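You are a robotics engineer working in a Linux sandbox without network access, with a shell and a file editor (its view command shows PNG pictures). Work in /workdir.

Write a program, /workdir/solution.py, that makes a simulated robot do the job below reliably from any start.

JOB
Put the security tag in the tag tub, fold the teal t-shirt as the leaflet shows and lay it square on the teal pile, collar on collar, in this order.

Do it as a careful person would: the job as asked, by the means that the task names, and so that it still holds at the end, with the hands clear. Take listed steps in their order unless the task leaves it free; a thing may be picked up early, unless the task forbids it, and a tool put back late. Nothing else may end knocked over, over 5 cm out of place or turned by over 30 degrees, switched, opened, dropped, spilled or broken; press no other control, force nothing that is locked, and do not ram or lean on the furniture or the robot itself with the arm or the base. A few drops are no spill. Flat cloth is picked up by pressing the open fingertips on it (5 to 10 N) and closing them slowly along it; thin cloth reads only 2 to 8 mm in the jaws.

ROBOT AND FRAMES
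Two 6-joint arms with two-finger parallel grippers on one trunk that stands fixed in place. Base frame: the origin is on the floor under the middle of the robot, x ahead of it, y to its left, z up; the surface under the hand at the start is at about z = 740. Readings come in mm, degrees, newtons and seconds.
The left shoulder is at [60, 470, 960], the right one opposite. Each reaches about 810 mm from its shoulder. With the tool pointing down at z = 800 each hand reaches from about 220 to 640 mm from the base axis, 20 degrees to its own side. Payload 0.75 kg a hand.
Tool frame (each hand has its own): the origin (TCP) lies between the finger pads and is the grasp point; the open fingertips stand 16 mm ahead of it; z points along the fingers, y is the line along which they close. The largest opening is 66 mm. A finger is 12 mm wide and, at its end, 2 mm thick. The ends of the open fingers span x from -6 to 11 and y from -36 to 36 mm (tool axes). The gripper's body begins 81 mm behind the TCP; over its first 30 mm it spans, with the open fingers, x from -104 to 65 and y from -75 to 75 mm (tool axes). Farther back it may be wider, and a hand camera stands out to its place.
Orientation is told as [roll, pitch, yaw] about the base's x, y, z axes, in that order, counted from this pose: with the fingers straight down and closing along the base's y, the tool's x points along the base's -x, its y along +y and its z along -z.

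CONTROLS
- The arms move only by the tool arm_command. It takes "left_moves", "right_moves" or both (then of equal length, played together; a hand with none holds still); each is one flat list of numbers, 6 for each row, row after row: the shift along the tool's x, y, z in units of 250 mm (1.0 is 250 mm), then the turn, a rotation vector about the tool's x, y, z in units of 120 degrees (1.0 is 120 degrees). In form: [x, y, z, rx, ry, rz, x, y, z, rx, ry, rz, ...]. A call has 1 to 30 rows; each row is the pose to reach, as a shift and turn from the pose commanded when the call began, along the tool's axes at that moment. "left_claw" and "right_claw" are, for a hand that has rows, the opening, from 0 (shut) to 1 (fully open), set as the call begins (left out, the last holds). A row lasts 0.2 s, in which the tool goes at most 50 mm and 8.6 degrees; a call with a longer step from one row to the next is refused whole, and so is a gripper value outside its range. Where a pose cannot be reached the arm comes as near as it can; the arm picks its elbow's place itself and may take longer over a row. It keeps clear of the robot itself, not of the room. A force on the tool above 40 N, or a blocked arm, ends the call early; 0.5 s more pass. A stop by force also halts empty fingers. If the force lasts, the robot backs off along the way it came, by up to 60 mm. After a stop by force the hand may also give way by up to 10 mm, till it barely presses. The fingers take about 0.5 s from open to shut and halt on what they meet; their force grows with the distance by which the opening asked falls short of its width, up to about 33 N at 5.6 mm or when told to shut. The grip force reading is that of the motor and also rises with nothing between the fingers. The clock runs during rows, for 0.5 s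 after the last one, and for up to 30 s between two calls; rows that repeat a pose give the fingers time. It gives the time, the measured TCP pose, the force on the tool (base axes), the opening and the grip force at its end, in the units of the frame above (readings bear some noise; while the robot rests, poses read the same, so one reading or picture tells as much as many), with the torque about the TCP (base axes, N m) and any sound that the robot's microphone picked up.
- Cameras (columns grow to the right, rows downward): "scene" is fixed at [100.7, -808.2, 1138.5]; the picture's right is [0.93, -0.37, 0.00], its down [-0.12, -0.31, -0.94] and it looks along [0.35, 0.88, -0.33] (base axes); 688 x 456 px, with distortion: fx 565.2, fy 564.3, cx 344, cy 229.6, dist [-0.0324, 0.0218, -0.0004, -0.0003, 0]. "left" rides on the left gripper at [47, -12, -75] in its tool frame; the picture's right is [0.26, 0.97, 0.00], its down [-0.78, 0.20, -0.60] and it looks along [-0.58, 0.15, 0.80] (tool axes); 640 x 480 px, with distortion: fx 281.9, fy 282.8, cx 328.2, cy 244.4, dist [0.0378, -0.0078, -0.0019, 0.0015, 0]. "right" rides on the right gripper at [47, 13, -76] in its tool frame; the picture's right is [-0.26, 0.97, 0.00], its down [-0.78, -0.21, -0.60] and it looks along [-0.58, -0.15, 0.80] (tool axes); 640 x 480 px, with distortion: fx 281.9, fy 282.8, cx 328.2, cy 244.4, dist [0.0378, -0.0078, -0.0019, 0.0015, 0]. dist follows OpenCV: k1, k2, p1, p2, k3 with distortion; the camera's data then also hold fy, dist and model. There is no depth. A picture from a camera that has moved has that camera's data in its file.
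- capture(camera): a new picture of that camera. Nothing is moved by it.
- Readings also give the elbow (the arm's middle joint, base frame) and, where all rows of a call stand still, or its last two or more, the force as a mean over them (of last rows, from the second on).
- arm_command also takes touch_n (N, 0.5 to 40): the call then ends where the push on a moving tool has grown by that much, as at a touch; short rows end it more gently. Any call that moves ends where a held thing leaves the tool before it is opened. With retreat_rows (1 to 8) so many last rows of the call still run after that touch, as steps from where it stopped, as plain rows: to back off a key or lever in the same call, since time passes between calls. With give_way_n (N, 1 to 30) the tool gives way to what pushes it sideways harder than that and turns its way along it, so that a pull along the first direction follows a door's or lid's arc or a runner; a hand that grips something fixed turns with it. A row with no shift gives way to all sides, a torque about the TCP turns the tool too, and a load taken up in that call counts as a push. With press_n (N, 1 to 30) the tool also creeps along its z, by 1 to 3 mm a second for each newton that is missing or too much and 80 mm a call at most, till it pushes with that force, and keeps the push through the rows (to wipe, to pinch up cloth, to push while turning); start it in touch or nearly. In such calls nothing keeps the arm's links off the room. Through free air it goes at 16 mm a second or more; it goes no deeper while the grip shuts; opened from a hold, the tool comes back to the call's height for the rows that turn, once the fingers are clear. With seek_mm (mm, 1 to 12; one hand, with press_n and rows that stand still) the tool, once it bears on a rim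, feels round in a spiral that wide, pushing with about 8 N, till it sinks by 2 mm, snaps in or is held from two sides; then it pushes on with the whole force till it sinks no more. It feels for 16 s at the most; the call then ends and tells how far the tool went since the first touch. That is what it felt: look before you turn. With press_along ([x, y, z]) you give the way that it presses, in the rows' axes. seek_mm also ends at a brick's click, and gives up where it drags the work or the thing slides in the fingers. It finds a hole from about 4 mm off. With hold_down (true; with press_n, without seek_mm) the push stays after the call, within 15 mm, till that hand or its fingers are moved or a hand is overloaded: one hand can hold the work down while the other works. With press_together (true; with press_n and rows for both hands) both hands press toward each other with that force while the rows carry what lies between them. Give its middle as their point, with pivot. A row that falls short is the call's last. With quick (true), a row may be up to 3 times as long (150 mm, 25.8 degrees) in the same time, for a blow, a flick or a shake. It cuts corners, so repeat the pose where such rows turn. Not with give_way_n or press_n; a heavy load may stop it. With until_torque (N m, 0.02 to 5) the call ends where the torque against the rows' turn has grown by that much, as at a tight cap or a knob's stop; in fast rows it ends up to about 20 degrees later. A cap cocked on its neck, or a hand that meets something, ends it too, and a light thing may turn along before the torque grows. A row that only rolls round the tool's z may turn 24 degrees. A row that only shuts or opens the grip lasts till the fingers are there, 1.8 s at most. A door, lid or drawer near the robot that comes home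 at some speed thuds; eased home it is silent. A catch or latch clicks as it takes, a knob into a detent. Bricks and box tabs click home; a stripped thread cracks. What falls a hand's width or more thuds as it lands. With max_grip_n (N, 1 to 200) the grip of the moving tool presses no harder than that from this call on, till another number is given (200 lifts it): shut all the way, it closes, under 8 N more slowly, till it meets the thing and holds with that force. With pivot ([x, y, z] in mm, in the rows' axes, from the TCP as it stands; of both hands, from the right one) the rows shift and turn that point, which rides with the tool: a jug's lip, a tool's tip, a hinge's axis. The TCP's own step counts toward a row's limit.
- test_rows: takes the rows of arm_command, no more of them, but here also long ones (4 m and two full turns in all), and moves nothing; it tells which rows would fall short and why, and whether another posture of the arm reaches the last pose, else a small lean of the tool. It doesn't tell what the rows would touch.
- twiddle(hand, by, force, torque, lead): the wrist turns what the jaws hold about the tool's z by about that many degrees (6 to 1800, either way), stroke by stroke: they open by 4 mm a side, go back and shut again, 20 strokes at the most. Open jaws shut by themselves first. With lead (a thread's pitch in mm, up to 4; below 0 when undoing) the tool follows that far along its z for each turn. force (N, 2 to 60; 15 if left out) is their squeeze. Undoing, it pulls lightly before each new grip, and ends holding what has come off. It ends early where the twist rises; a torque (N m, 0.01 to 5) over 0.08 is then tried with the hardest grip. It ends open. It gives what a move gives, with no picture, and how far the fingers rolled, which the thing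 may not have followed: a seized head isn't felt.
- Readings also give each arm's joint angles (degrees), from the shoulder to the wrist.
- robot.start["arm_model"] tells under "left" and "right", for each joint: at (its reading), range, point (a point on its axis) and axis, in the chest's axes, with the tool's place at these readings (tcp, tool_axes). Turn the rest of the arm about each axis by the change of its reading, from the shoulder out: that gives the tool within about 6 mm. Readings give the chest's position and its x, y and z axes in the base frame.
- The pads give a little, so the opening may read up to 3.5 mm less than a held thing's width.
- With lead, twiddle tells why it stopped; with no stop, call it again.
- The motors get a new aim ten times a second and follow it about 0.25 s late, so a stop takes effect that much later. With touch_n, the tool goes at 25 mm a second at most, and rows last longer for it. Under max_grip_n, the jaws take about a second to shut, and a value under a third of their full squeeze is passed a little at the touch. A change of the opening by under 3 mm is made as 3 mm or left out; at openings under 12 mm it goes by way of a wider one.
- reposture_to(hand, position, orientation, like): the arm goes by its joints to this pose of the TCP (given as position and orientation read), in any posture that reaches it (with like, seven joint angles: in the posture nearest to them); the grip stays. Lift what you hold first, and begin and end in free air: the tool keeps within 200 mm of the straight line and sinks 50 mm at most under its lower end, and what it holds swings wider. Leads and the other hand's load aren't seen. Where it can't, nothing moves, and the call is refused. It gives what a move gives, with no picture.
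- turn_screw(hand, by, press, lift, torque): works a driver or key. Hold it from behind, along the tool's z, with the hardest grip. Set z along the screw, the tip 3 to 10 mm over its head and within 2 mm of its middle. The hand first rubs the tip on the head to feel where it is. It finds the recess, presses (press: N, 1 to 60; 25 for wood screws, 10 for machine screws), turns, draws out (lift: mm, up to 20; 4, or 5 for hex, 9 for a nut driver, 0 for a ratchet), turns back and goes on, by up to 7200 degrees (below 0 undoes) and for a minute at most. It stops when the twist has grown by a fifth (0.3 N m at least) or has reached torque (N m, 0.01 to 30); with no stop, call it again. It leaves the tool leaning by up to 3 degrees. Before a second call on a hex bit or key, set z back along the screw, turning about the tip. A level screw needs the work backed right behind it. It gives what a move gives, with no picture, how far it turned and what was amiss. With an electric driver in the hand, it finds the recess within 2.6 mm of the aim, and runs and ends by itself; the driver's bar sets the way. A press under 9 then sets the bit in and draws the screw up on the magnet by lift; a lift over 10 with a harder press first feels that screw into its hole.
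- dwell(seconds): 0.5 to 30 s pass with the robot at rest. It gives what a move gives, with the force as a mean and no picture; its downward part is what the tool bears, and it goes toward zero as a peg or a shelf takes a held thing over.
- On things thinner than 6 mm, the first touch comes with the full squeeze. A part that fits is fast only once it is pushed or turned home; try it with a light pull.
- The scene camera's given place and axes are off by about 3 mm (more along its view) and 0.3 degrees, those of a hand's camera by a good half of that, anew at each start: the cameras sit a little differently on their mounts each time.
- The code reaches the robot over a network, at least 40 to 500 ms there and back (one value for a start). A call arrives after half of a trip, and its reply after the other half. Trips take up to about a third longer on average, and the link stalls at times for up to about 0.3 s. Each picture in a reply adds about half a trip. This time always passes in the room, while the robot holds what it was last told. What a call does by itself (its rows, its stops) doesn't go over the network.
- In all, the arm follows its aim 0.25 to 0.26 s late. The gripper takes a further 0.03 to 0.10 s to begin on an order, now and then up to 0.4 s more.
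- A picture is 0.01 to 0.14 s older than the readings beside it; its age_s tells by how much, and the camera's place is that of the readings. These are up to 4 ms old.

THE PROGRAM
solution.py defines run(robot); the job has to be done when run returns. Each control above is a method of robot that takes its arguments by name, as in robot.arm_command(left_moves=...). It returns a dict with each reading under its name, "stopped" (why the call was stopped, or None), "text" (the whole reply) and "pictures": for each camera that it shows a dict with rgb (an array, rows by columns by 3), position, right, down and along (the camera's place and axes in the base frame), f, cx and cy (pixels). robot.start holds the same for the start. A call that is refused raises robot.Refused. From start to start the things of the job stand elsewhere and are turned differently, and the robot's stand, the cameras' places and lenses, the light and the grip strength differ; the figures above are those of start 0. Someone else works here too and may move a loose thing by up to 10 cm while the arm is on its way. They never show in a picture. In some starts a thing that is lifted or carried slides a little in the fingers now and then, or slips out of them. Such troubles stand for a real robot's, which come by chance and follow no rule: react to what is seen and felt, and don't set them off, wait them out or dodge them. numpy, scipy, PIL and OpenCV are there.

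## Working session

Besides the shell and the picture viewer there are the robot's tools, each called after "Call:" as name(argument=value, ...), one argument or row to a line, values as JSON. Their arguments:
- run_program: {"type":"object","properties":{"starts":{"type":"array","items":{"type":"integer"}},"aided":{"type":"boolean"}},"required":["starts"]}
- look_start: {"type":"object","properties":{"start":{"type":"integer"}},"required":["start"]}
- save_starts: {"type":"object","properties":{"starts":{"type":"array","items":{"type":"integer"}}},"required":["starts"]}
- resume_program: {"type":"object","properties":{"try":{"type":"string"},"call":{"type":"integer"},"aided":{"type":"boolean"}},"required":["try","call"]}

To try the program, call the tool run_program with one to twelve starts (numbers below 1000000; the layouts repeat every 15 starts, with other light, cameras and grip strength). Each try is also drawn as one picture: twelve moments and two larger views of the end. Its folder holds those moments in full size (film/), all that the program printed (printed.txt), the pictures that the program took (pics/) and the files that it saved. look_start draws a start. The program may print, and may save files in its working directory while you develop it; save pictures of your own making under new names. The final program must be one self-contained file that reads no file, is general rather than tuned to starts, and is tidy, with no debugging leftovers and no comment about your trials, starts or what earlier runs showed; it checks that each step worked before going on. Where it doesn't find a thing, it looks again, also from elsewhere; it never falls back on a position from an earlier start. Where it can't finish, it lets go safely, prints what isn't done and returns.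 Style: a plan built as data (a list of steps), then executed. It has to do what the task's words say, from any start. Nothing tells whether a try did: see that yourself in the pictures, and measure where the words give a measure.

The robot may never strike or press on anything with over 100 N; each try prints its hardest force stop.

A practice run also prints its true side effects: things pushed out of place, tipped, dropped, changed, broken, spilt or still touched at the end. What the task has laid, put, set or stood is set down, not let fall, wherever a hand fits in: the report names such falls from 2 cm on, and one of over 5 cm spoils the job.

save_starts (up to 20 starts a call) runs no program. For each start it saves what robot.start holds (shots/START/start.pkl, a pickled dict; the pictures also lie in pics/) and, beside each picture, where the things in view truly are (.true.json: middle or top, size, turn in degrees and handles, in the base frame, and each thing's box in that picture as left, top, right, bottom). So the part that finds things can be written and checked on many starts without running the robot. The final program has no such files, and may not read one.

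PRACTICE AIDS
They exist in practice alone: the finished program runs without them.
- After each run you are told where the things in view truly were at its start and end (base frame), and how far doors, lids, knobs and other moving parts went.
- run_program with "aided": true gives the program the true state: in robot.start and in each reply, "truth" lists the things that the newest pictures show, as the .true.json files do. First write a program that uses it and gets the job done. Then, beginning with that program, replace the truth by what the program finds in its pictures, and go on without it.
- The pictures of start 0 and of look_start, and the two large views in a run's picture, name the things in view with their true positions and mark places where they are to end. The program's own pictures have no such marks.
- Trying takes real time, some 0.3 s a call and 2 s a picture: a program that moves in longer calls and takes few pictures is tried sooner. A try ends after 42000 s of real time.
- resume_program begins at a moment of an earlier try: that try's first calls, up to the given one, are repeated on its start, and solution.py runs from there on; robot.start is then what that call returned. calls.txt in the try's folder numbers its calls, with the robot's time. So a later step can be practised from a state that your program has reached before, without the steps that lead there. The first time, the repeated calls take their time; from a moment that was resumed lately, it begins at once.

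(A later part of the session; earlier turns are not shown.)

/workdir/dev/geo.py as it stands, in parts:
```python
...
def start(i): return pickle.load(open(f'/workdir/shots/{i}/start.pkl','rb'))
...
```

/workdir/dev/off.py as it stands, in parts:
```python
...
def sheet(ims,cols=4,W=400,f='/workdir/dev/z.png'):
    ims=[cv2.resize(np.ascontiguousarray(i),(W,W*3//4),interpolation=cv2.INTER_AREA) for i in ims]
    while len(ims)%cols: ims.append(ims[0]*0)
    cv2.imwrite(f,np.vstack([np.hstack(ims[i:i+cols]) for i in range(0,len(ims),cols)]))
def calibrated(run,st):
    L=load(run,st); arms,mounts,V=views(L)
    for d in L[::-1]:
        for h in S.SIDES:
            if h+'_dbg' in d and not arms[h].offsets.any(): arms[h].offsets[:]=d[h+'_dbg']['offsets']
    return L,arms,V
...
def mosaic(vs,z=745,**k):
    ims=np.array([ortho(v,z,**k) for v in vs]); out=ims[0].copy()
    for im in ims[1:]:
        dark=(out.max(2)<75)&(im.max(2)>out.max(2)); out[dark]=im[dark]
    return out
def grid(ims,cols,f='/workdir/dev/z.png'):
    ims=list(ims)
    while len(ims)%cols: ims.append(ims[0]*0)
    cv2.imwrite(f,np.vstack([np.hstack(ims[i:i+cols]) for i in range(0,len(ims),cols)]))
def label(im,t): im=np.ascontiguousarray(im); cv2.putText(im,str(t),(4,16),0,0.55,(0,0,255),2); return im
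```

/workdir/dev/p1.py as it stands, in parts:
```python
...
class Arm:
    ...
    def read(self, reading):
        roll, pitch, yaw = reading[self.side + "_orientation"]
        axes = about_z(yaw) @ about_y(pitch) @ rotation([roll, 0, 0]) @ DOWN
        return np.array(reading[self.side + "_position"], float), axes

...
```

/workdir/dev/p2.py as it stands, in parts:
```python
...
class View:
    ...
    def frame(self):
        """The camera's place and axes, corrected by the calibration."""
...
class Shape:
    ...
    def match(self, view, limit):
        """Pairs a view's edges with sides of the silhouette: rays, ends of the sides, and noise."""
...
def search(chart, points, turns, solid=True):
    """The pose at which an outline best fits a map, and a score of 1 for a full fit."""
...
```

Call:
run_program(
  starts=[0,1,2,3,5,6,8,9,10,11,12,13],
  aided=true,
)

```text
start 0: the program ran to its end; ended at 107 s after 67 calls; force stops 1, the hardest at 40 N; side effects: wj tee is still touched; picture: runs/007_start0/film.png
truly, at the start (base frame, mm): security tag middle [411.0, 321.0, 751.0], turned -129.0 degrees; tag tub top [371.0, -288.0, 744.0], turned -61.0 degrees; teal t-shirt middle [501.0, 142.0, 744.0], its own corners (two of the hem, then the upper outer ends) [[294.0, 305.0, 745.0], [593.0, 162.0, 747.0], [618.0, -115.0, 743.0], [543.0, 382.0, 741.0]], the middle of its top edge [666.0, 147.0, 742.0], 75% lying open; tag tub middle [371.0, -288.0, 760.0], turned -61.0 degrees; folded teal t-shirt middle [610.0, -310.0, 792.0], turned -62.0 degrees; folded teal t-shirt middle [612.0, -307.0, 771.0], turned -61.0 degrees; folded teal t-shirt middle [611.0, -316.0, 750.0], turned -64.0 degrees
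truly, at the end (base frame, mm): security tag middle [372.0, -289.0, 755.0], turned 171.0 degrees; teal t-shirt middle [475.0, 131.0, 749.0], its own corners (two of the hem, then the upper outer ends) [[318.0, 310.0, 740.0], [556.0, 382.0, 747.0], [460.0, 62.0, 754.0], [311.0, -30.0, 741.0]], the middle of its top edge [544.0, 4.0, 742.0], 68% lying open; tag tub middle [371.0, -288.0, 760.0], turned -61.0 degrees; folded teal t-shirt middle [612.0, -307.0, 771.0], turned -61.0 degrees; folded teal t-shirt middle [611.0, -316.0, 750.0], turned -64.0 degrees; folded teal t-shirt middle [610.0, -310.0, 792.0], turned -62.0 degrees

start 1: the program ran to its end; ended at 190 s after 114 calls; force stops 0; side effects: none; picture: runs/007_start1/film.png
truly, at the start (base frame, mm): security tag middle [270.0, 297.0, 751.0], turned 86.0 degrees; tag tub top [343.0, -331.0, 744.0], turned -99.0 degrees; teal t-shirt middle [430.0, 76.0, 744.0], its own corners (two of the hem, then the upper outer ends) [[225.0, 241.0, 746.0], [522.0, 95.0, 747.0], [544.0, -182.0, 743.0], [474.0, 316.0, 741.0]], the middle of its top edge [596.0, 79.0, 742.0], 75% lying open; tag tub middle [343.0, -331.0, 760.0], turned -99.0 degrees; folded teal t-shirt middle [566.0, -370.0, 792.0], turned -75.0 degrees; folded teal t-shirt middle [571.0, -362.0, 771.0], turned -74.0 degrees; folded teal t-shirt middle [568.0, -368.0, 750.0], turned -76.0 degrees; folding leaflet middle [762.0, -4.0, 873.0], turned -89.0 degrees
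truly, at the end (base frame, mm): teal t-shirt middle [530.0, 142.0, 760.0], its own corners (two of the hem, then the upper outer ends) [[529.0, 100.0, 814.0], [539.0, 3.0, 746.0], [472.0, 135.0, 749.0], [590.0, 121.0, 770.0]], the middle of its top edge [518.0, 36.0, 742.0], 20% lying open; folding leaflet middle [762.0, -4.0, 873.0], turned -89.0 degrees; tag tub middle [343.0, -331.0, 760.0], turned -99.0 degrees; folded teal t-shirt middle [566.0, -370.0, 792.0], turned -75.0 degrees; folded teal t-shirt middle [571.0, -362.0, 771.0], turned -74.0 degrees; folded teal t-shirt middle [568.0, -368.0, 750.0], turned -76.0 degrees

start 2: the program ran to its end; ended at 107 s after 78 calls; force stops 1, the hardest at 40 N; side effects: wj tee is still touched; picture: runs/007_start2/film.png
truly, at the start (base frame, mm): security tag middle [474.0, 412.0, 751.0], turned 11.0 degrees; tag tub top [327.0, -330.0, 744.0], turned -95.0 degrees; teal t-shirt middle [499.0, 60.0, 744.0], its own corners (two of the hem, then the upper outer ends) [[304.0, 239.0, 746.0], [592.0, 73.0, 747.0], [595.0, -205.0, 742.0], [559.0, 297.0, 741.0]], the middle of its top edge [664.0, 52.0, 742.0], 75% lying open; tag tub middle [327.0, -330.0, 760.0], turned -95.0 degrees
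truly, at the end (base frame, mm): security tag middle [323.0, -333.0, 755.0], turned 34.0 degrees; teal t-shirt middle [478.0, 104.0, 748.0], its own corners (two of the hem, then the upper outer ends) [[367.0, 310.0, 750.0], [581.0, 316.0, 741.0], [479.0, 15.0, 762.0], [311.0, 41.0, 741.0]], the middle of its top edge [514.0, -83.0, 742.0], 69% lying open; tag tub middle [327.0, -330.0, 760.0], turned -95.0 degrees

start 3: the program ran to its end; ended at 57 s after 36 calls; force stops 0; side effects: wj tee is still touched; picture: runs/007_start3/film.png
truly, at the start (base frame, mm): security tag middle [327.0, 425.0, 751.0], turned 36.0 degrees; tag tub top [269.0, -329.0, 744.0], turned -92.0 degrees; teal t-shirt middle [442.0, 114.0, 744.0], its own corners (two of the hem, then the upper outer ends) [[229.0, 269.0, 746.0], [533.0, 138.0, 747.0], [569.0, -137.0, 743.0], [474.0, 356.0, 741.0]], the middle of its top edge [607.0, 126.0, 742.0], 75% lying open; tag tub middle [269.0, -329.0, 760.0], turned -92.0 degrees; folded teal t-shirt middle [500.0, -337.0, 792.0], turned -68.0 degrees
truly, at the end (base frame, mm): security tag middle [263.0, -331.0, 755.0], turned 42.0 degrees; tag tub top [269.0, -329.0, 744.0], turned -92.0 degrees; teal t-shirt middle [449.0, 112.0, 745.0], its own corners (two of the hem, then the upper outer ends) [[240.0, 267.0, 743.0], [512.0, 130.0, 750.0], [565.0, -134.0, 743.0], [485.0, 351.0, 741.0]], the middle of its top edge [610.0, 121.0, 742.0], 72% lying open; folded teal t-shirt middle [503.0, -334.0, 771.0], turned -67.0 degrees; folded teal t-shirt middle [500.0, -337.0, 792.0], turned -68.0 degrees; folded teal t-shirt middle [501.0, -340.0, 750.0], turned -69.0 degrees; folding leaflet middle [815.0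, -40.0, 873.0], turned -87.0 degrees; tag tub middle [269.0, -329.0, 760.0], turned -92.0 degrees

start 5: the program ran to its end; ended at 133 s after 84 calls; force stops 0; side effects: wj tee is still touched; picture: runs/007_start5/film.png
truly, at the start (base frame, mm): security tag middle [388.0, 349.0, 751.0], turned -172.0 degrees; tag tub top [242.0, -412.0, 744.0], turned -84.0 degrees; teal t-shirt middle [414.0, 80.0, 744.0], its own corners (two of the hem, then the upper outer ends) [[212.0, 250.0, 746.0], [506.0, 97.0, 747.0], [522.0, -181.0, 743.0], [463.0, 318.0, 741.0]], the middle of its top edge [579.0, 79.0, 742.0], 75% lying open; folded teal t-shirt middle [447.0, -402.0, 792.0], turned -76.0 degrees; folded teal t-shirt middle [452.0, -393.0, 771.0], turned -75.0 degrees; folded teal t-shirt middle [449.0, -399.0, 750.0], turned -77.0 degrees; tag tub middle [242.0, -412.0, 760.0], turned -84.0 degrees; folding leaflet middle [738.0, -92.0, 873.0], turned -89.0 degrees
truly, at the end (base frame, mm): security tag middle [244.0, -407.0, 755.0], turned 146.0 degrees; tag tub top [248.0, -409.0, 744.0], turned -84.0 degrees; teal t-shirt middle [487.0, 73.0, 748.0], its own corners (two of the hem, then the upper outer ends) [[386.0, 282.0, 745.0], [588.0, 271.0, 756.0], [475.0, -23.0, 757.0], [352.0, 9.0, 741.0]], the middle of its top edge [498.0, -117.0, 742.0], 67% lying open; tag tub middle [248.0, -409.0, 760.0], turned -84.0 degrees; folded teal t-shirt middle [452.0, -393.0, 771.0], turned -75.0 degrees; folded teal t-shirt middle [449.0, -399.0, 750.0], turned -77.0 degrees; folded teal t-shirt middle [447.0, -402.0, 792.0], turned -76.0 degrees

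start 6: the program ran to its end; ended at 110 s after 95 calls; force stops 0; side effects: wj tee is still touched; picture: runs/007_start6/film.png
truly, at the start (base frame, mm): security tag middle [329.0, 346.0, 751.0], turned -101.0 degrees; tag tub top [282.0, -323.0, 744.0], turned -103.0 degrees; teal t-shirt middle [478.0, 105.0, 744.0], its own corners (two of the hem, then the upper outer ends) [[244.0, 227.0, 746.0], [564.0, 141.0, 747.0], [640.0, -126.0, 743.0], [474.0, 349.0, 741.0]], the middle of its top edge [639.0, 140.0, 742.0], 75% lying open; tag tub middle [282.0, -323.0, 760.0], turned -103.0 degrees; folded teal t-shirt middle [491.0, -322.0, 792.0], turned -93.0 degrees; folded teal t-shirt middle [497.0, -319.0, 771.0], turned -92.0 degrees; folded teal t-shirt middle [491.0, -327.0, 750.0], turned -94.0 degrees
truly, at the end (base frame, mm): security tag middle [277.0, -323.0, 755.0], turned 27.0 degrees; tag tub top [282.0, -323.0, 744.0], turned -103.0 degrees; teal t-shirt middle [498.0, 80.0, 749.0], its own corners (two of the hem, then the upper outer ends) [[387.0, 279.0, 742.0], [601.0, 296.0, 750.0], [473.0, 4.0, 754.0], [313.0, 13.0, 741.0]], the middle of its top edge [522.0, -104.0, 746.0], 66% lying open; tag tub middle [282.0, -323.0, 760.0], turned -103.0 degrees; folded teal t-shirt middle [497.0, -319.0, 771.0], turned -92.0 degrees; folded teal t-shirt middle [491.0, -327.0, 750.0], turned -94.0 degrees; folded teal t-shirt middle [491.0, -322.0, 792.0], turned -93.0 degrees

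start 8: the program ran to its end; ended at 68 s after 50 calls; force stops 0; side effects: wj tee is still touched; picture: runs/007_start8/film.png
truly, at the start (base frame, mm): security tag middle [323.0, 376.0, 751.0], turned -35.0 degrees; tag tub top [300.0, -336.0, 744.0], turned -99.0 degrees; teal t-shirt middle [462.0, 107.0, 744.0], its own corners (two of the hem, then the upper outer ends) [[244.0, 255.0, 745.0], [553.0, 133.0, 747.0], [597.0, -142.0, 743.0], [487.0, 349.0, 741.0]], the middle of its top edge [627.0, 123.0, 742.0], 75% lying open; tag tub middle [300.0, -336.0, 760.0], turned -99.0 degrees; folded teal t-shirt middle [545.0, -309.0, 792.0], turned -88.0 degrees
truly, at the end (base frame, mm): security tag middle [295.0, -338.0, 755.0], turned 31.0 degrees; tag tub top [300.0, -336.0, 744.0], turned -99.0 degrees; teal t-shirt middle [418.0, 201.0, 827.0], its own corners (two of the hem, then the upper outer ends) [[289.0, 249.0, 745.0], [447.0, 212.0, 964.0], [433.0, 129.0, 744.0], [354.0, 219.0, 763.0]], the middle of its top edge [458.0, 229.0, 805.0], 19% lying open; folded teal t-shirt middle [545.0, -309.0, 792.0], turned -88.0 degrees; folded teal t-shirt middle [552.0, -302.0, 771.0], turned -87.0 degrees; folded teal t-shirt middle [546.0, -310.0, 750.0], turned -90.0 degrees; tag tub middle [300.0, -336.0, 760.0], turned -99.0 degrees; folding leaflet middle [826.0, -16.0, 873.0], turned -88.0 degrees

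start 9: the program ran to its end; ended at 62 s after 36 calls; force stops 0; side effects: wj tee is still touched; picture: runs/007_start9/film.png
truly, at the start (base frame, mm): security tag middle [346.0, 301.0, 751.0], turned -79.0 degrees; tag tub top [260.0, -351.0, 744.0], turned -85.0 degrees; teal t-shirt middle [431.0, 35.0, 744.0], its own corners (two of the hem, then the upper outer ends) [[229.0, 204.0, 746.0], [524.0, 52.0, 747.0], [540.0, -226.0, 743.0], [481.0, 274.0, 741.0]], the middle of its top edge [597.0, 34.0, 742.0], 75% lying open; tag tub middle [260.0, -351.0, 760.0], turned -85.0 degrees; folded teal t-shirt middle [468.0, -371.0, 792.0], turned -71.0 degrees; folded teal t-shirt middle [472.0, -365.0, 771.0], turned -70.0 degrees
truly, at the end (base frame, mm): security tag middle [257.0, -347.0, 755.0], turned -35.0 degrees; teal t-shirt middle [439.0, 33.0, 745.0], its own corners (two of the hem, then the upper outer ends) [[237.0, 201.0, 744.0], [519.0, 37.0, 758.0], [539.0, -217.0, 742.0], [500.0, 262.0, 741.0]], the middle of its top edge [598.0, 27.0, 742.0], 70% lying open; folded teal t-shirt middle [472.0, -365.0, 771.0], turned -70.0 degrees; folded teal t-shirt middle [468.0, -371.0, 792.0], turned -71.0 degrees; folded teal t-shirt middle [469.0, -371.0, 750.0], turned -73.0 degrees; folding leaflet middle [708.0, 44.0, 873.0], turned -89.0 degrees; tag tub middle [260.0, -351.0, 760.0], turned -85.0 degrees

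start 10: the program ran to its end; ended at 55 s after 39 calls; force stops 0; side effects: wj tee is still touched; picture: runs/007_start10/film.png
truly, at the start (base frame, mm): security tag middle [419.0, 319.0, 751.0], turned -7.0 degrees; tag tub top [305.0, -334.0, 744.0], turned -117.0 degrees; teal t-shirt middle [434.0, -29.0, 744.0], its own corners (two of the hem, then the upper outer ends) [[224.0, 129.0, 746.0], [526.0, -6.0, 747.0], [557.0, -283.0, 743.0], [470.0, 212.0, 741.0]], the middle of its top edge [600.0, -20.0, 742.0], 75% lying open; tag tub middle [305.0, -334.0, 760.0], turned -117.0 degrees; folded teal t-shirt middle [526.0, -467.0, 792.0], turned -96.0 degrees; folded teal t-shirt middle [532.0, -466.0, 771.0], turned -94.0 degrees; folded teal t-shirt middle [525.0, -474.0, 750.0], turned -97.0 degrees
truly, at the end (base frame, mm): security tag middle [302.0, -332.0, 755.0], turned 13.0 degrees; teal t-shirt middle [370.0, 197.0, 910.0], its own corners (two of the hem, then the upper outer ends) [[258.0, 186.0, 756.0], [390.0, 236.0, 992.0], [449.0, 134.0, 817.0], [364.0, 260.0, 783.0]], the middle of its top edge [425.0, 229.0, 919.0], 16% lying open; folding leaflet middle [748.0, -9.0, 873.0], turned -91.0 degrees; tag tub middle [305.0, -334.0, 760.0], turned -117.0 degrees

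start 11: the program ran to its end; ended at 34 s after 25 calls; force stops 0; side effects: wj tee is still touched; picture: runs/007_start11/film.png
truly, at the start (base frame, mm): security tag middle [233.0, 430.0, 751.0], turned 63.0 degrees; tag tub top [236.0, -293.0, 744.0], turned -90.0 degrees; teal t-shirt middle [433.0, 118.0, 744.0], its own corners (two of the hem, then the upper outer ends) [[203.0, 247.0, 744.0], [521.0, 152.0, 747.0], [585.0, -119.0, 743.0], [439.0, 362.0, 741.0]], the middle of its top edge [596.0, 147.0, 742.0], 75% lying open; tag tub middle [236.0, -293.0, 760.0], turned -90.0 degrees; folded teal t-shirt middle [433.0, -312.0, 792.0], turned -90.0 degrees; folded teal t-shirt middle [441.0, -307.0, 771.0], turned -89.0 degrees; folded teal t-shirt middle [433.0, -315.0, 750.0], turned -92.0 degrees
truly, at the end (base frame, mm): security tag middle [233.0, 430.0, 751.0], turned 63.0 degrees; teal t-shirt middle [428.0, 155.0, 772.0], its own corners (two of the hem, then the upper outer ends) [[209.0, 246.0, 744.0], [467.0, 172.0, 843.0], [500.0, -15.0, 758.0], [455.0, 355.0, 743.0]], the middle of its top edge [576.0, 156.0, 755.0], 46% lying open; folding leaflet middle [724.0, -41.0, 873.0], turned -95.0 degrees; folded teal t-shirt middle [433.0, -312.0, 792.0], turned -90.0 degrees; folded teal t-shirt middle [441.0, -307.0, 771.0], turned -89.0 degrees; folded teal t-shirt middle [433.0, -315.0, 750.0], turned -92.0 degrees; tag tub middle [236.0, -293.0, 760.0], turned -90.0 degrees

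start 12: the program ran to its end; ended at 116 s after 84 calls; force stops 0; side effects: wj tee is still touched; picture: runs/007_start12/film.png
truly, at the start (base frame, mm): security tag middle [410.0, 323.0, 751.0], turned 26.0 degrees; tag tub top [264.0, -344.0, 744.0], turned -95.0 degrees; teal t-shirt middle [431.0, 1.0, 744.0], its own corners (two of the hem, then the upper outer ends) [[221.0, 162.0, 745.0], [522.0, 23.0, 747.0], [551.0, -254.0, 743.0], [469.0, 242.0, 741.0]], the middle of its top edge [596.0, 8.0, 742.0], 75% lying open; tag tub middle [264.0, -344.0, 760.0], turned -95.0 degrees; folded teal t-shirt middle [482.0, -482.0, 792.0], turned -73.0 degrees; folded teal t-shirt middle [486.0, -475.0, 771.0], turned -72.0 degrees
truly, at the end (base frame, mm): security tag middle [259.0, -346.0, 755.0], turned 35.0 degrees; teal t-shirt middle [473.0, 71.0, 748.0], its own corners (two of the hem, then the upper outer ends) [[378.0, 280.0, 742.0], [586.0, 273.0, 759.0], [447.0, -24.0, 756.0], [356.0, 4.0, 741.0]], the middle of its top edge [483.0, -121.0, 742.0], 67% lying open; tag tub middle [263.0, -344.0, 760.0], turned -94.0 degrees

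start 13: the program ran to its end; ended at 66 s after 36 calls; force stops 0; side effects: wj tee is still touched; picture: runs/007_start13/film.png
truly, at the start (base frame, mm): security tag middle [369.0, 287.0, 751.0], turned -70.0 degrees; teal t-shirt middle [419.0, 25.0, 744.0], its own corners (two of the hem, then the upper outer ends) [[209.0, 185.0, 746.0], [510.0, 47.0, 747.0], [539.0, -230.0, 743.0], [457.0, 266.0, 741.0]], the middle of its top edge [584.0, 33.0, 742.0], 76% lying open; folded teal t-shirt middle [460.0, -386.0, 792.0], turned -95.0 degrees; folded teal t-shirt middle [465.0, -384.0, 771.0], turned -94.0 degrees; folded teal t-shirt middle [459.0, -392.0, 750.0], turned -97.0 degrees; tag tub middle [227.0, -449.0, 760.0], turned -94.0 degrees; folding leaflet middle [766.0, 49.0, 873.0], turned -94.0 degrees
truly, at the end (base frame, mm): security tag middle [232.0, -447.0, 755.0], turned 32.0 degrees; tag tub top [238.0, -452.0, 744.0], turned -94.0 degrees; teal t-shirt middle [426.0, 26.0, 746.0], its own corners (two of the hem, then the upper outer ends) [[214.0, 182.0, 744.0], [506.0, 35.0, 761.0], [546.0, -219.0, 743.0], [474.0, 256.0, 744.0]], the middle of its top edge [581.0, 24.0, 742.0], 70% lying open; folded teal t-shirt middle [465.0, -384.0, 771.0], turned -94.0 degrees; folded teal t-shirt middle [460.0, -386.0, 792.0], turned -95.0 degrees; folded teal t-shirt middle [459.0, -392.0, 750.0], turned -97.0 degrees; folding leaflet middle [766.0, 49.0, 873.0], turned -94.0 degrees; tag tub middle [238.0, -452.0, 760.0], turned -94.0 degrees
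```

```bash
cd /workdir/dev; cat > r4.py <<'E'
import sys,re,glob
run=int(sys.argv[1])
for f in sorted(glob.glob(f'/workdir/runs/{run:03d}_start*/notes.txt'),key=lambda f:int(re.search(r'start(\d+)',f)[1])):
    out=[];L=open(f).read().splitlines()
    for i,l in enumerate(L):
        if l.startswith('VAR'): out.append(l[4:].replace(' ',''))
        if l.startswith('####'): out.append('|'+l[5:])
        if l.startswith('MISSED'): out.append('X')
        if l.startswith(('TROUBLE','REFUSED')): out.append('!'+l[8:80])
        m=re.match(r'\s*(\d+) t=.* ([lr]) n=1 .* g=([\d.]+) gf=([\d.]+)',l)
        if m and float(m[4])>3 and float(m[3])<15: out.append(m[2]+m[3])
    print(re.search(r'start(\d+)',f)[1],' '.join(out), re.findall(r'w=(\d+)',' '.join(L))[-1]+'s')
E
python3 r4.py 7
```

```text
0 0((18,9,22),(24,7),25,10,66,'II') |hang l4.6 X l5.8 r2.8 |far fold |near fold !a move ended early: stopped in row 3 (left hand): the force on the tool  813s
1 1((20,6,0),(24,5),25,22,40,'II') !a move ended early: stopped in row 6 (left hand): the held thing left th |hang l3.2 r2.5 |far fold |near fold l3.2 r0.0 X l3.2 r0.0 l3.2 r3.2 |hem l4.3 |packet l0.0 !no packet 1012s
2 2((45,6,0),(24,7),25,10,66,'I') |hang l4.3 r3.0 |far fold |near fold l4.0 r0.0 X l3.5 r0.0 l3.8 r0.0 X l3.2 r0.0 !a move ended early: stopped in row 3 (left hand): the force on the tool  779s
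3 3((18,9,22),(40,7),45,22,66,'III') |hang l3.7 r1.4 !a move ended early: stopped in row 3 (right hand): the held thing left t 287s
5 5((20,6,0),(24,9),45,10,50,'III') |hang l2.5 r1.0 |far fold |near fold l5.7 r0.0 X l4.6 r0.0 l3.6 r0.0 X l3.4 r0.0 l4.9 r0.0 X l3.5 r0.0 !no pinch 823s
6 6((18,9,22),(24,7),10,22,40,'I') |hang l4.3 X l2.2 r3.2 |far fold |near fold l3.6 r0.0 X l3.5 r0.0 l3.6 r0.0 X l3.5 r0.0 l3.6 r0.0 X l3.4 r0.0 !no pinch 840s
8 8((45,6,0),(40,7),45,22,50,'II') |hang l4.6 X l6.2 r4.8 !a move ended early: stopped in row 10 (right hand): the held thing left  716s
9 9((20,3,0),(24,3),25,10,66,'III') |hang l4.5 r2.1 !a move ended early: stopped in row 3 (right hand): the held thing left t 300s
10 10((45,4,0),(60,7),25,35,66,'II') |hang l3.8 r3.8 !a move ended early: stopped in row 12 (right hand): the held thing left  371s
11 11((20,6,0),(40,5),45,10,66,'II') !a move ended early: a pose is out of reach |hang l4.0 r2.0 !a move ended early: stopped in row 5 (right hand): the held thing left t 407s
12 12((20,6,0),(24,7),25,35,50,'I') |hang l4.4 r3.1 |far fold |near fold l3.4 r0.0 X l3.4 r0.0 l3.4 r0.0 X l3.1 r0.0 l6.8 r0.0 X l3.7 r0.0 !no pinch 839s
13 13((70,6,0),(24,7),25,22,66,'III') |hang l3.0 r2.2 !a move ended early: stopped in row 3 (right hand): the held thing left t 293s
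```

```bash
cd /workdir/dev; for s in 0 1 2 5 6 12; do echo $s $(grep -B3 -m1 SHIRT ../runs/007_start$s/notes.txt | head -0) ; grep SHIRT ../runs/007_start$s/notes.txt | sed 's/\.0//g' | awk '/top 12/{f=1} f&&n<3{print;n++}'; done
cat > r5.py <<'E'
from off import *
run=int(sys.argv[1]); ims=[]
for st in map(int,sys.argv[2:]):
    L,arms,V=calibrated(run,st)
    sc=[v for v in V if v.cam=='scene' and v.n and [t for t in [d for d in L if d.get('n')==v.n][0]['truth'] if t.get('top_z',0)>1200]]
    n=sc[0].n; after=[v for v in V if v.n>=n]; sc=[v for v in after if v.cam=='scene']
    for v,c,r in ((sc[0],(235,50,980),300),(sc[1],(430,50,790),230),(sc[2],(430,50,760),230)):
        pos,ax=v.frame(); c=(np.array(c)-pos)@ax; u=(c[:2]/c[2]*v.matrix[0,0]+v.matrix[:2,2]); q=int(r*v.matrix[0,0]/c[2])
        w=150 if r==300 else 430
        ims.append(label(cv2.resize(cv2.getRectSubPix(v.rgb[:,:,::-1].copy(),(q if r==300 else 2*q,2*q if r==300 else int(1.4*q)),tuple(u)),(w,300),interpolation=cv2.INTER_CUBIC),st))
    vs=[v for v in after if v.n in(sc[2].n-2,sc[2].n-1)]
    ims.append(mosaic(vs,745,x0=180,x1=680,y0=-200,y1=380,s=.6))
cv2.imwrite('z.png',np.vstack([np.hstack(ims[i:i+4]) for i in range(0,len(ims),4)]))
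E
python3 r5.py 7 0 1 2 6 12
```

```text
0
    SHIRT [[201, 297, 906], [226, 247, 1192], [218, -49, 1258], [195, -27, 796]] neck [277, -76, 1034] top 1282 open 0.15
    SHIRT [[396, 287, 742], [613, 246, 810], [602, -47, 880], [293, -29, 742]] neck [516, -31, 742] top 903 open 0.63
    SHIRT [[319, 313, 742], [556, 382, 747], [460, 62, 754], [310, -33, 745]] neck [544, 4, 742] top 801 open 0.68
1
    SHIRT [[185, 310, 898], [216, 256, 1179], [218, -50, 1256], [236, -2, 773]] neck [246, -109, 1013] top 1269 open 0.12
    SHIRT [[378, 300, 742], [605, 245, 801], [601, -52, 878], [274, -9, 742]] neck [506, -115, 742] top 891 open 0.75
    SHIRT [[376, 302, 742], [567, 279, 755], [460, -21, 750], [274, -10, 742]] neck [507, -115, 742] top 780 open 0.69
2
    SHIRT [[186, 316, 906], [227, 259, 1177], [207, -65, 1223], [232, 4, 786]] neck [229, -104, 1023] top 1247 open 0.16
    SHIRT [[394, 305, 742], [613, 254, 792], [589, -57, 841], [315, 31, 741]] neck [519, -83, 742] top 868 open 0.69
    SHIRT [[368, 313, 742], [581, 315, 742], [482, 11, 761], [315, 31, 741]] neck [522, -87, 742] top 780 open 0.7
5
    SHIRT [[223, 303, 902], [225, 243, 1176], [233, -48, 1249], [274, -17, 783]] neck [195, -98, 1020] top 1268 open 0.17
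    SHIRT [[400, 292, 742], [612, 235, 794], [615, -42, 874], [354, -5, 741]] neck [503, -131, 742] top 893 open 0.71
    SHIRT [[397, 294, 742], [591, 262, 755], [482, -36, 757], [354, -5, 741]] neck [509, -128, 742] top 775 open 0.68
6
    SHIRT [[191, 301, 904], [230, 263, 1197], [211, -52, 1259], [197, -24, 794]] neck [192, -113, 1040] top 1282 open 0.16
    SHIRT [[405, 296, 742], [620, 262, 821], [604, -51, 878], [313, 3, 741]] neck [520, -109, 742] top 901 open 0.69
    SHIRT [[405, 297, 742], [609, 288, 751], [478, -7, 754], [313, 3, 741]] neck [522, -108, 743] top 787 open 0.67
12
    SHIRT [[182, 324, 912], [224, 255, 1182], [223, -37, 1247], [227, 9, 778]] neck [184, -91, 1016] top 1264 open 0.16
    SHIRT [[388, 291, 742], [612, 250, 792], [599, -42, 873], [356, -5, 741]] neck [487, -129, 744] top 888 open 0.71
    SHIRT [[388, 291, 742], [582, 269, 760], [451, -33, 756], [356, -5, 741]] neck [490, -128, 742] top 777 open 0.67
```

View /workdir/dev/z.png

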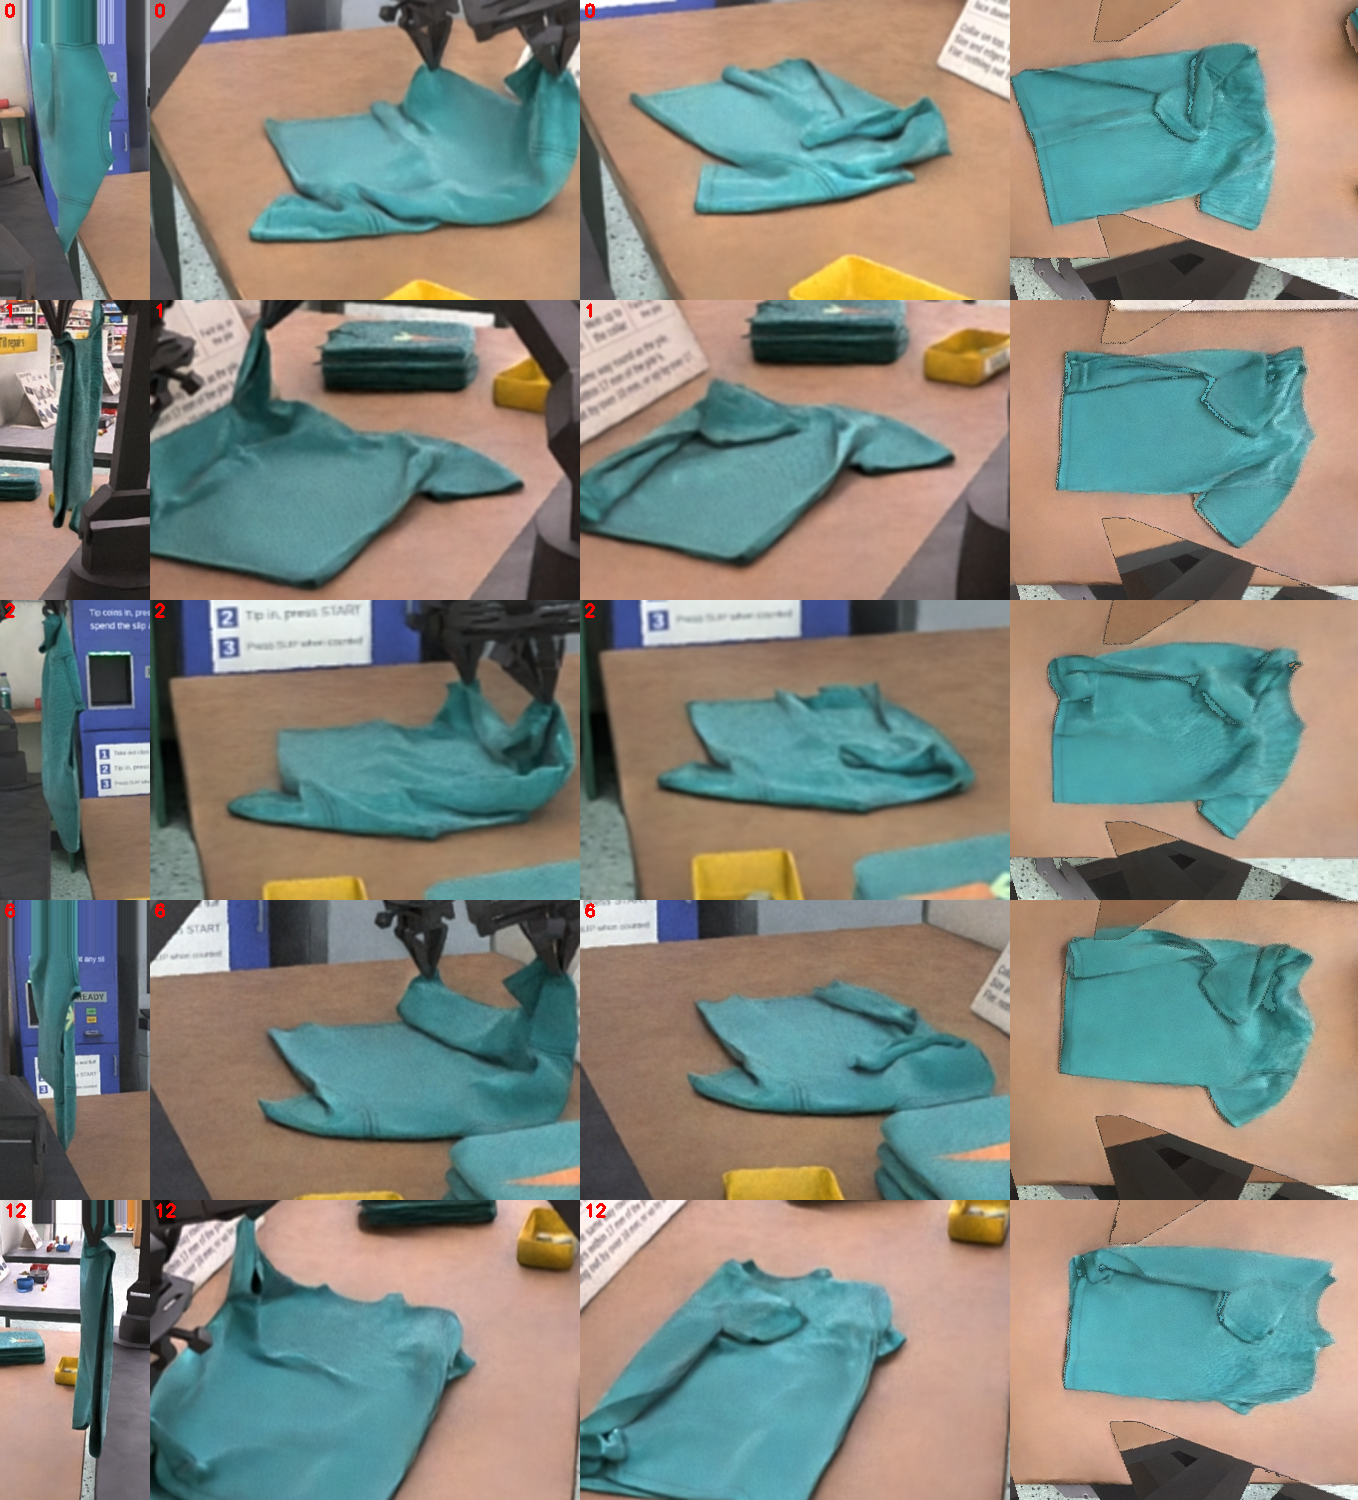

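```bash
cd /workdir/dev; cat > r6.py <<'E'
from off import *
ims=[]
def px(v,P):
    pos,ax=v.frame(); return cv2.projectPoints((np.asarray(P,float).reshape(-1,3)-pos)@ax,np.zeros(3),np.zeros(3),v.matrix,v.distortion)[0][:,0]
for run,st in [(7,12),(7,1),(6,12),(6,10),(7,5),(6,2)]:
    L,arms,V=calibrated(run,st)
    for v in V:
        if v.cam!='scene' or not v.n: continue
        T=[t for t in [d for d in L if d.get('n')==v.n][0]['truth'] if t.get('top_z',0)>1200]
        if T: break
    T=T[0]; im=cv2.resize(v.rgb[:,:,::-1],None,fx=2.2,fy=2.2,interpolation=cv2.INTER_CUBIC); q=px(v,T['own_corners']+[T['neck']])*2.2
    for p in q: cv2.circle(im,tuple(int(a) for a in p),4,(0,0,255),-1)
    c=q.mean(0); im=cv2.getRectSubPix(im,(260,700),(c[0],350)); ims.append(label(im,f'{run} {st}'))
grid(ims,6)
E
python3 r6.py
```

```text
(no output)
```

View /workdir/dev/z.png

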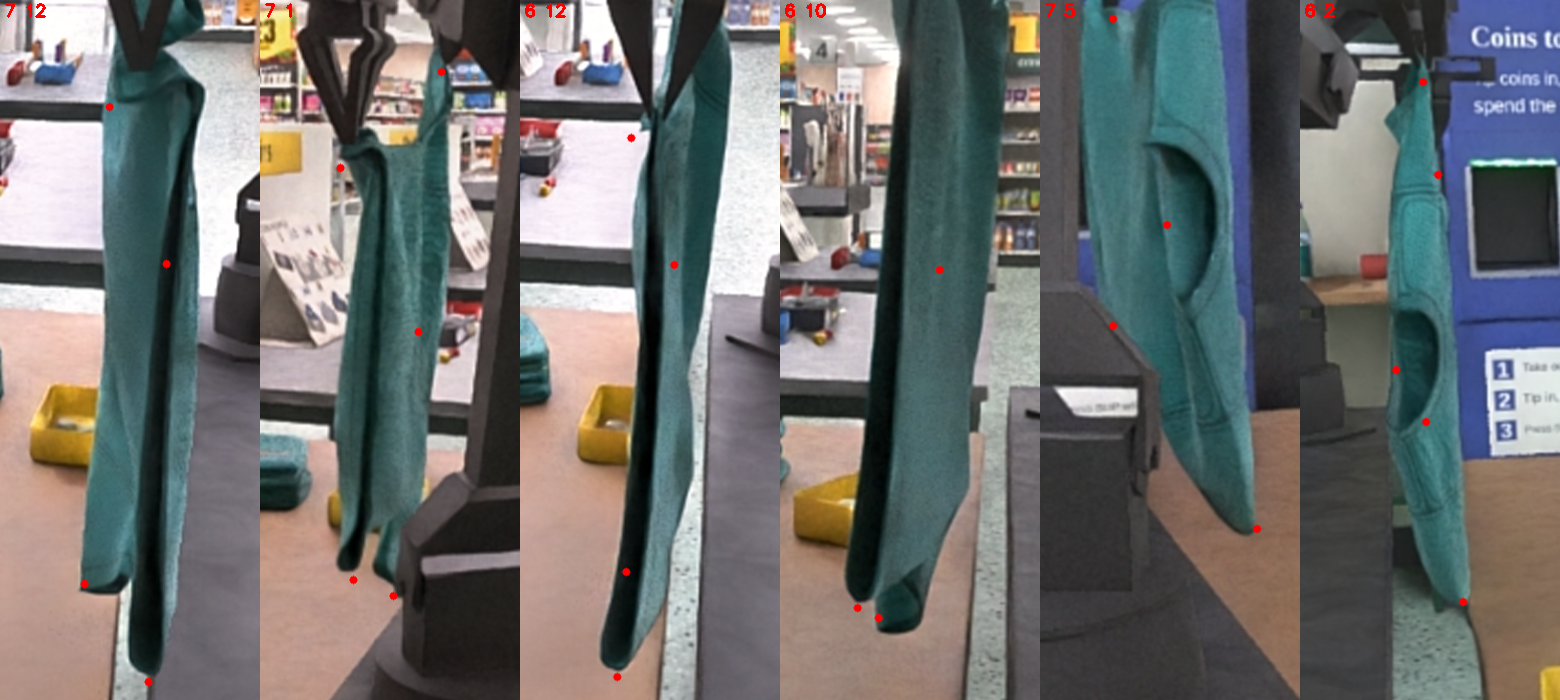

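```bash
cd /workdir/dev; which gcc cc g++ clang tcc; grep -n -A60 '#### hem' ../runs/007_start1/notes.txt | grep -v capture | cut -c1-190 | sed 's/\.0//g' | head -40; cat > r7.py <<'E'
from off import *
run,st,n0=map(int,sys.argv[1:4]); L,arms,V=calibrated(run,st); ims=[]
for v in V:
    if v.n<n0: continue
    if v.cam=='scene':
        pos,ax=v.frame(); c=(np.array([480,130,790])-pos)@ax; u=(c[:2]/c[2]*v.matrix[0,0]+v.matrix[:2,2]); q=int(230*v.matrix[0,0]/c[2])
        ims.append(label(cv2.resize(cv2.getRectSubPix(v.rgb[:,:,::-1].copy(),(2*q,int(1.5*q)),tuple(u)),(400,300),interpolation=cv2.INTER_CUBIC),f'{v.n} scene'))
    elif len(sys.argv)<5 or v.cam in sys.argv[4:]: ims.append(label(v.rgb[::-1,::-1,::-1],f'{v.n} {v.cam}'))
sheet(ims[:16],4)
E
python3 r7.py 7 1 78 left
```

```text
145:#### hem
146- 90 t=147.6 w=865 r n=2 at=[ 377.9 -248.6 1070.3   84.9   -0.7    0.3] miss=[ 2.  -1.3 -0.2] F=[9.4 8.4 5.7] g=65.9 gf=0 
147- 91 t=150.2 w=866 l n=8 at=[547.3 293.1 835.7 -92.2  -0.4  -0.2] miss=[0.7 0.1 0.3] F=[-13.3   5.4   1.4] g=65.9 gf=0.1 
149-   grips {'left': array([548.8, 291.5, 746. , -92.6,   0. ,   0. ])}
150- 93 t=152.3 w=870 l n=2 at=[546.8 292.1 763.6 -92.2  -0.4  -0.3] miss=[ 1.9 -0.7  0.3] F=[ 1.7 -0.3  3.2] g=40 gf=0 
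151- 94 t=154.3 w=882 l n=3 at=[559.5 287.4 748.8 -92.7   2.1  -0.7] miss=[-10.2   3.8 -20.6] F=[-7.2  3.5 21.9] g=40 gf=0 
152- 95 t=155.7 w=892 l n=1 at=[560.4 285.2 747.6 -92.8   2.4  -0.9] miss=[-11.    5.9 -19.4] F=[-1.   1.1 19.2] g=4.3 gf=21.1 
153- 96 t=157.1 w=900 l n=2 at=[548.4 289.7 755.3 -92.9  -0.3   0.1] miss=[0.4 1.7 5.7] F=[12.6 -3.6 -5.2] g=4.3 gf=20.6 
155- 98 t=160.3 w=918 l n=8 at=[556.2 458.1 754.7 -93.3  -0.3  -0.3] miss=[0.2 3.1 6.2] F=[ 6.4 -0.8 -3.9] g=4.3 gf=20.8 
157-    SHIRT [[502, 455, 754], [554, 455, 772], [474, 143, 752], [583, 139, 777]] neck [518, 42, 742] top 793 open 0.38
158-100 t=163.9 w=937 l n=10 at=[546.7 260.4 911.2 -93.4  -0.6  -7.2] miss=[ 0.6 -2.5 -0.2] F=[-15.    6.2  -1.8] g=4.3 gf=20.9 
160-    SHIRT [[551, 306, 837], [546, 258, 927], [474, 143, 752], [583, 139, 777]] neck [518, 42, 742] top 927 open 0.25
161-102 t=167.9 w=960 l n=12 at=[544.4  56.3 779.8 -92.9   1.9 -16.2] miss=[-5.8 -2.  -1.8] F=[ 3.  -2.8  2.9] g=4.3 gf=20.8 
162-103 t=169.9 w=972 l n=1 at=[544.1  57.  779.6 -93.    1.8 -16. ] miss=[-5.6 -2.6 -1.6] F=[-14.1  10.1   0. ] g=65.9 gf=0.1 
163-104 t=171.6 w=976 l n=3 at=[538.8  57.1 850.5 -93.    2.6 -17.2] miss=[-0.5 -2.5  7.4] F=[-2.2  1.5 -4.8] g=65.9 gf=0.1 
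164-105 t=174.5 w=978 l n=10 at=[ 432.2  363.3 1067.5  -90.5    0.    -0.3] miss=[-2.2 -3.4  2.5] F=[10.5 -4.3  4.1] g=65.9 gf=0 
165-105 t=174.5 w=978 r n=10 at=[ 399.  -202.  1070.6   84.6   -0.6    0.4] miss=[ 0.8  2.1 -0.5] F=[-9.5 -9.4 -8.1] g=65.9 gf=0 
169-    SHIRT [[529, 105, 813], [538, 2, 746], [472, 135, 750], [590, 120, 769]] neck [518, 36, 742] top 818 open 0.2
170-   trace [554.9 130.  -79.1] 58
171-#### packet
172-109 t=181 w=985 l n=17 at=[532.  252.1 771.   10.6   9.6 -51.2] miss=[-0.5  0.5 -1.1] F=[-8.5  0.3  4.5] g=45.7 gf=0.1 
173-110 t=182.9 w=988 l n=5 at=[548.6 241.2 762.   12.8  12.1 -50.9] miss=[-10.5 -20.1  -6.1] F=[-12.3  12.   13.9] g=45.4 gf=0.1 
175-112 t=185.1 w=997 l n=1 at=[537.7 217.7 756.3  10.5   9.8 -51.1] miss=[-0.2  3.5 -0.4] F=[-7.3  1.6  3.8] g=0 gf=16.5 
176-113 t=188.8 w=1012 l n=14 at=[568.   65.9 990.8  10.5  21.9 -17. ] miss=[-0.4 -1.6  9. ] F=[ 2.1  0.3 -5.2] g=0 gf=16.3 
178-    SHIRT [[529, 100, 814], [539, 3, 746], [472, 135, 749], [590, 121, 770]] neck [518, 36, 742] top 819 open 0.2
179-TROUBLE no packetwhich: no gcc in (/usr/local/sbin:/usr/local/bin:/usr/sbin:/usr/bin:/sbin:/bin)
which: no cc in (/usr/local/sbin:/usr/local/bin:/usr/sbin:/usr/bin:/sbin:/bin)
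which: no g++ in (/usr/local/sbin:/usr/local/bin:/usr/sbin:/usr/bin:/sbin:/bin)
which: no clang in (/usr/local/sbin:/usr/local/bin:/usr/sbin:/usr/bin:/sbin:/bin)
which: no tcc in (/usr/local/sbin:/usr/local/bin:/usr/sbin:/usr/bin:/sbin:/bin)
```

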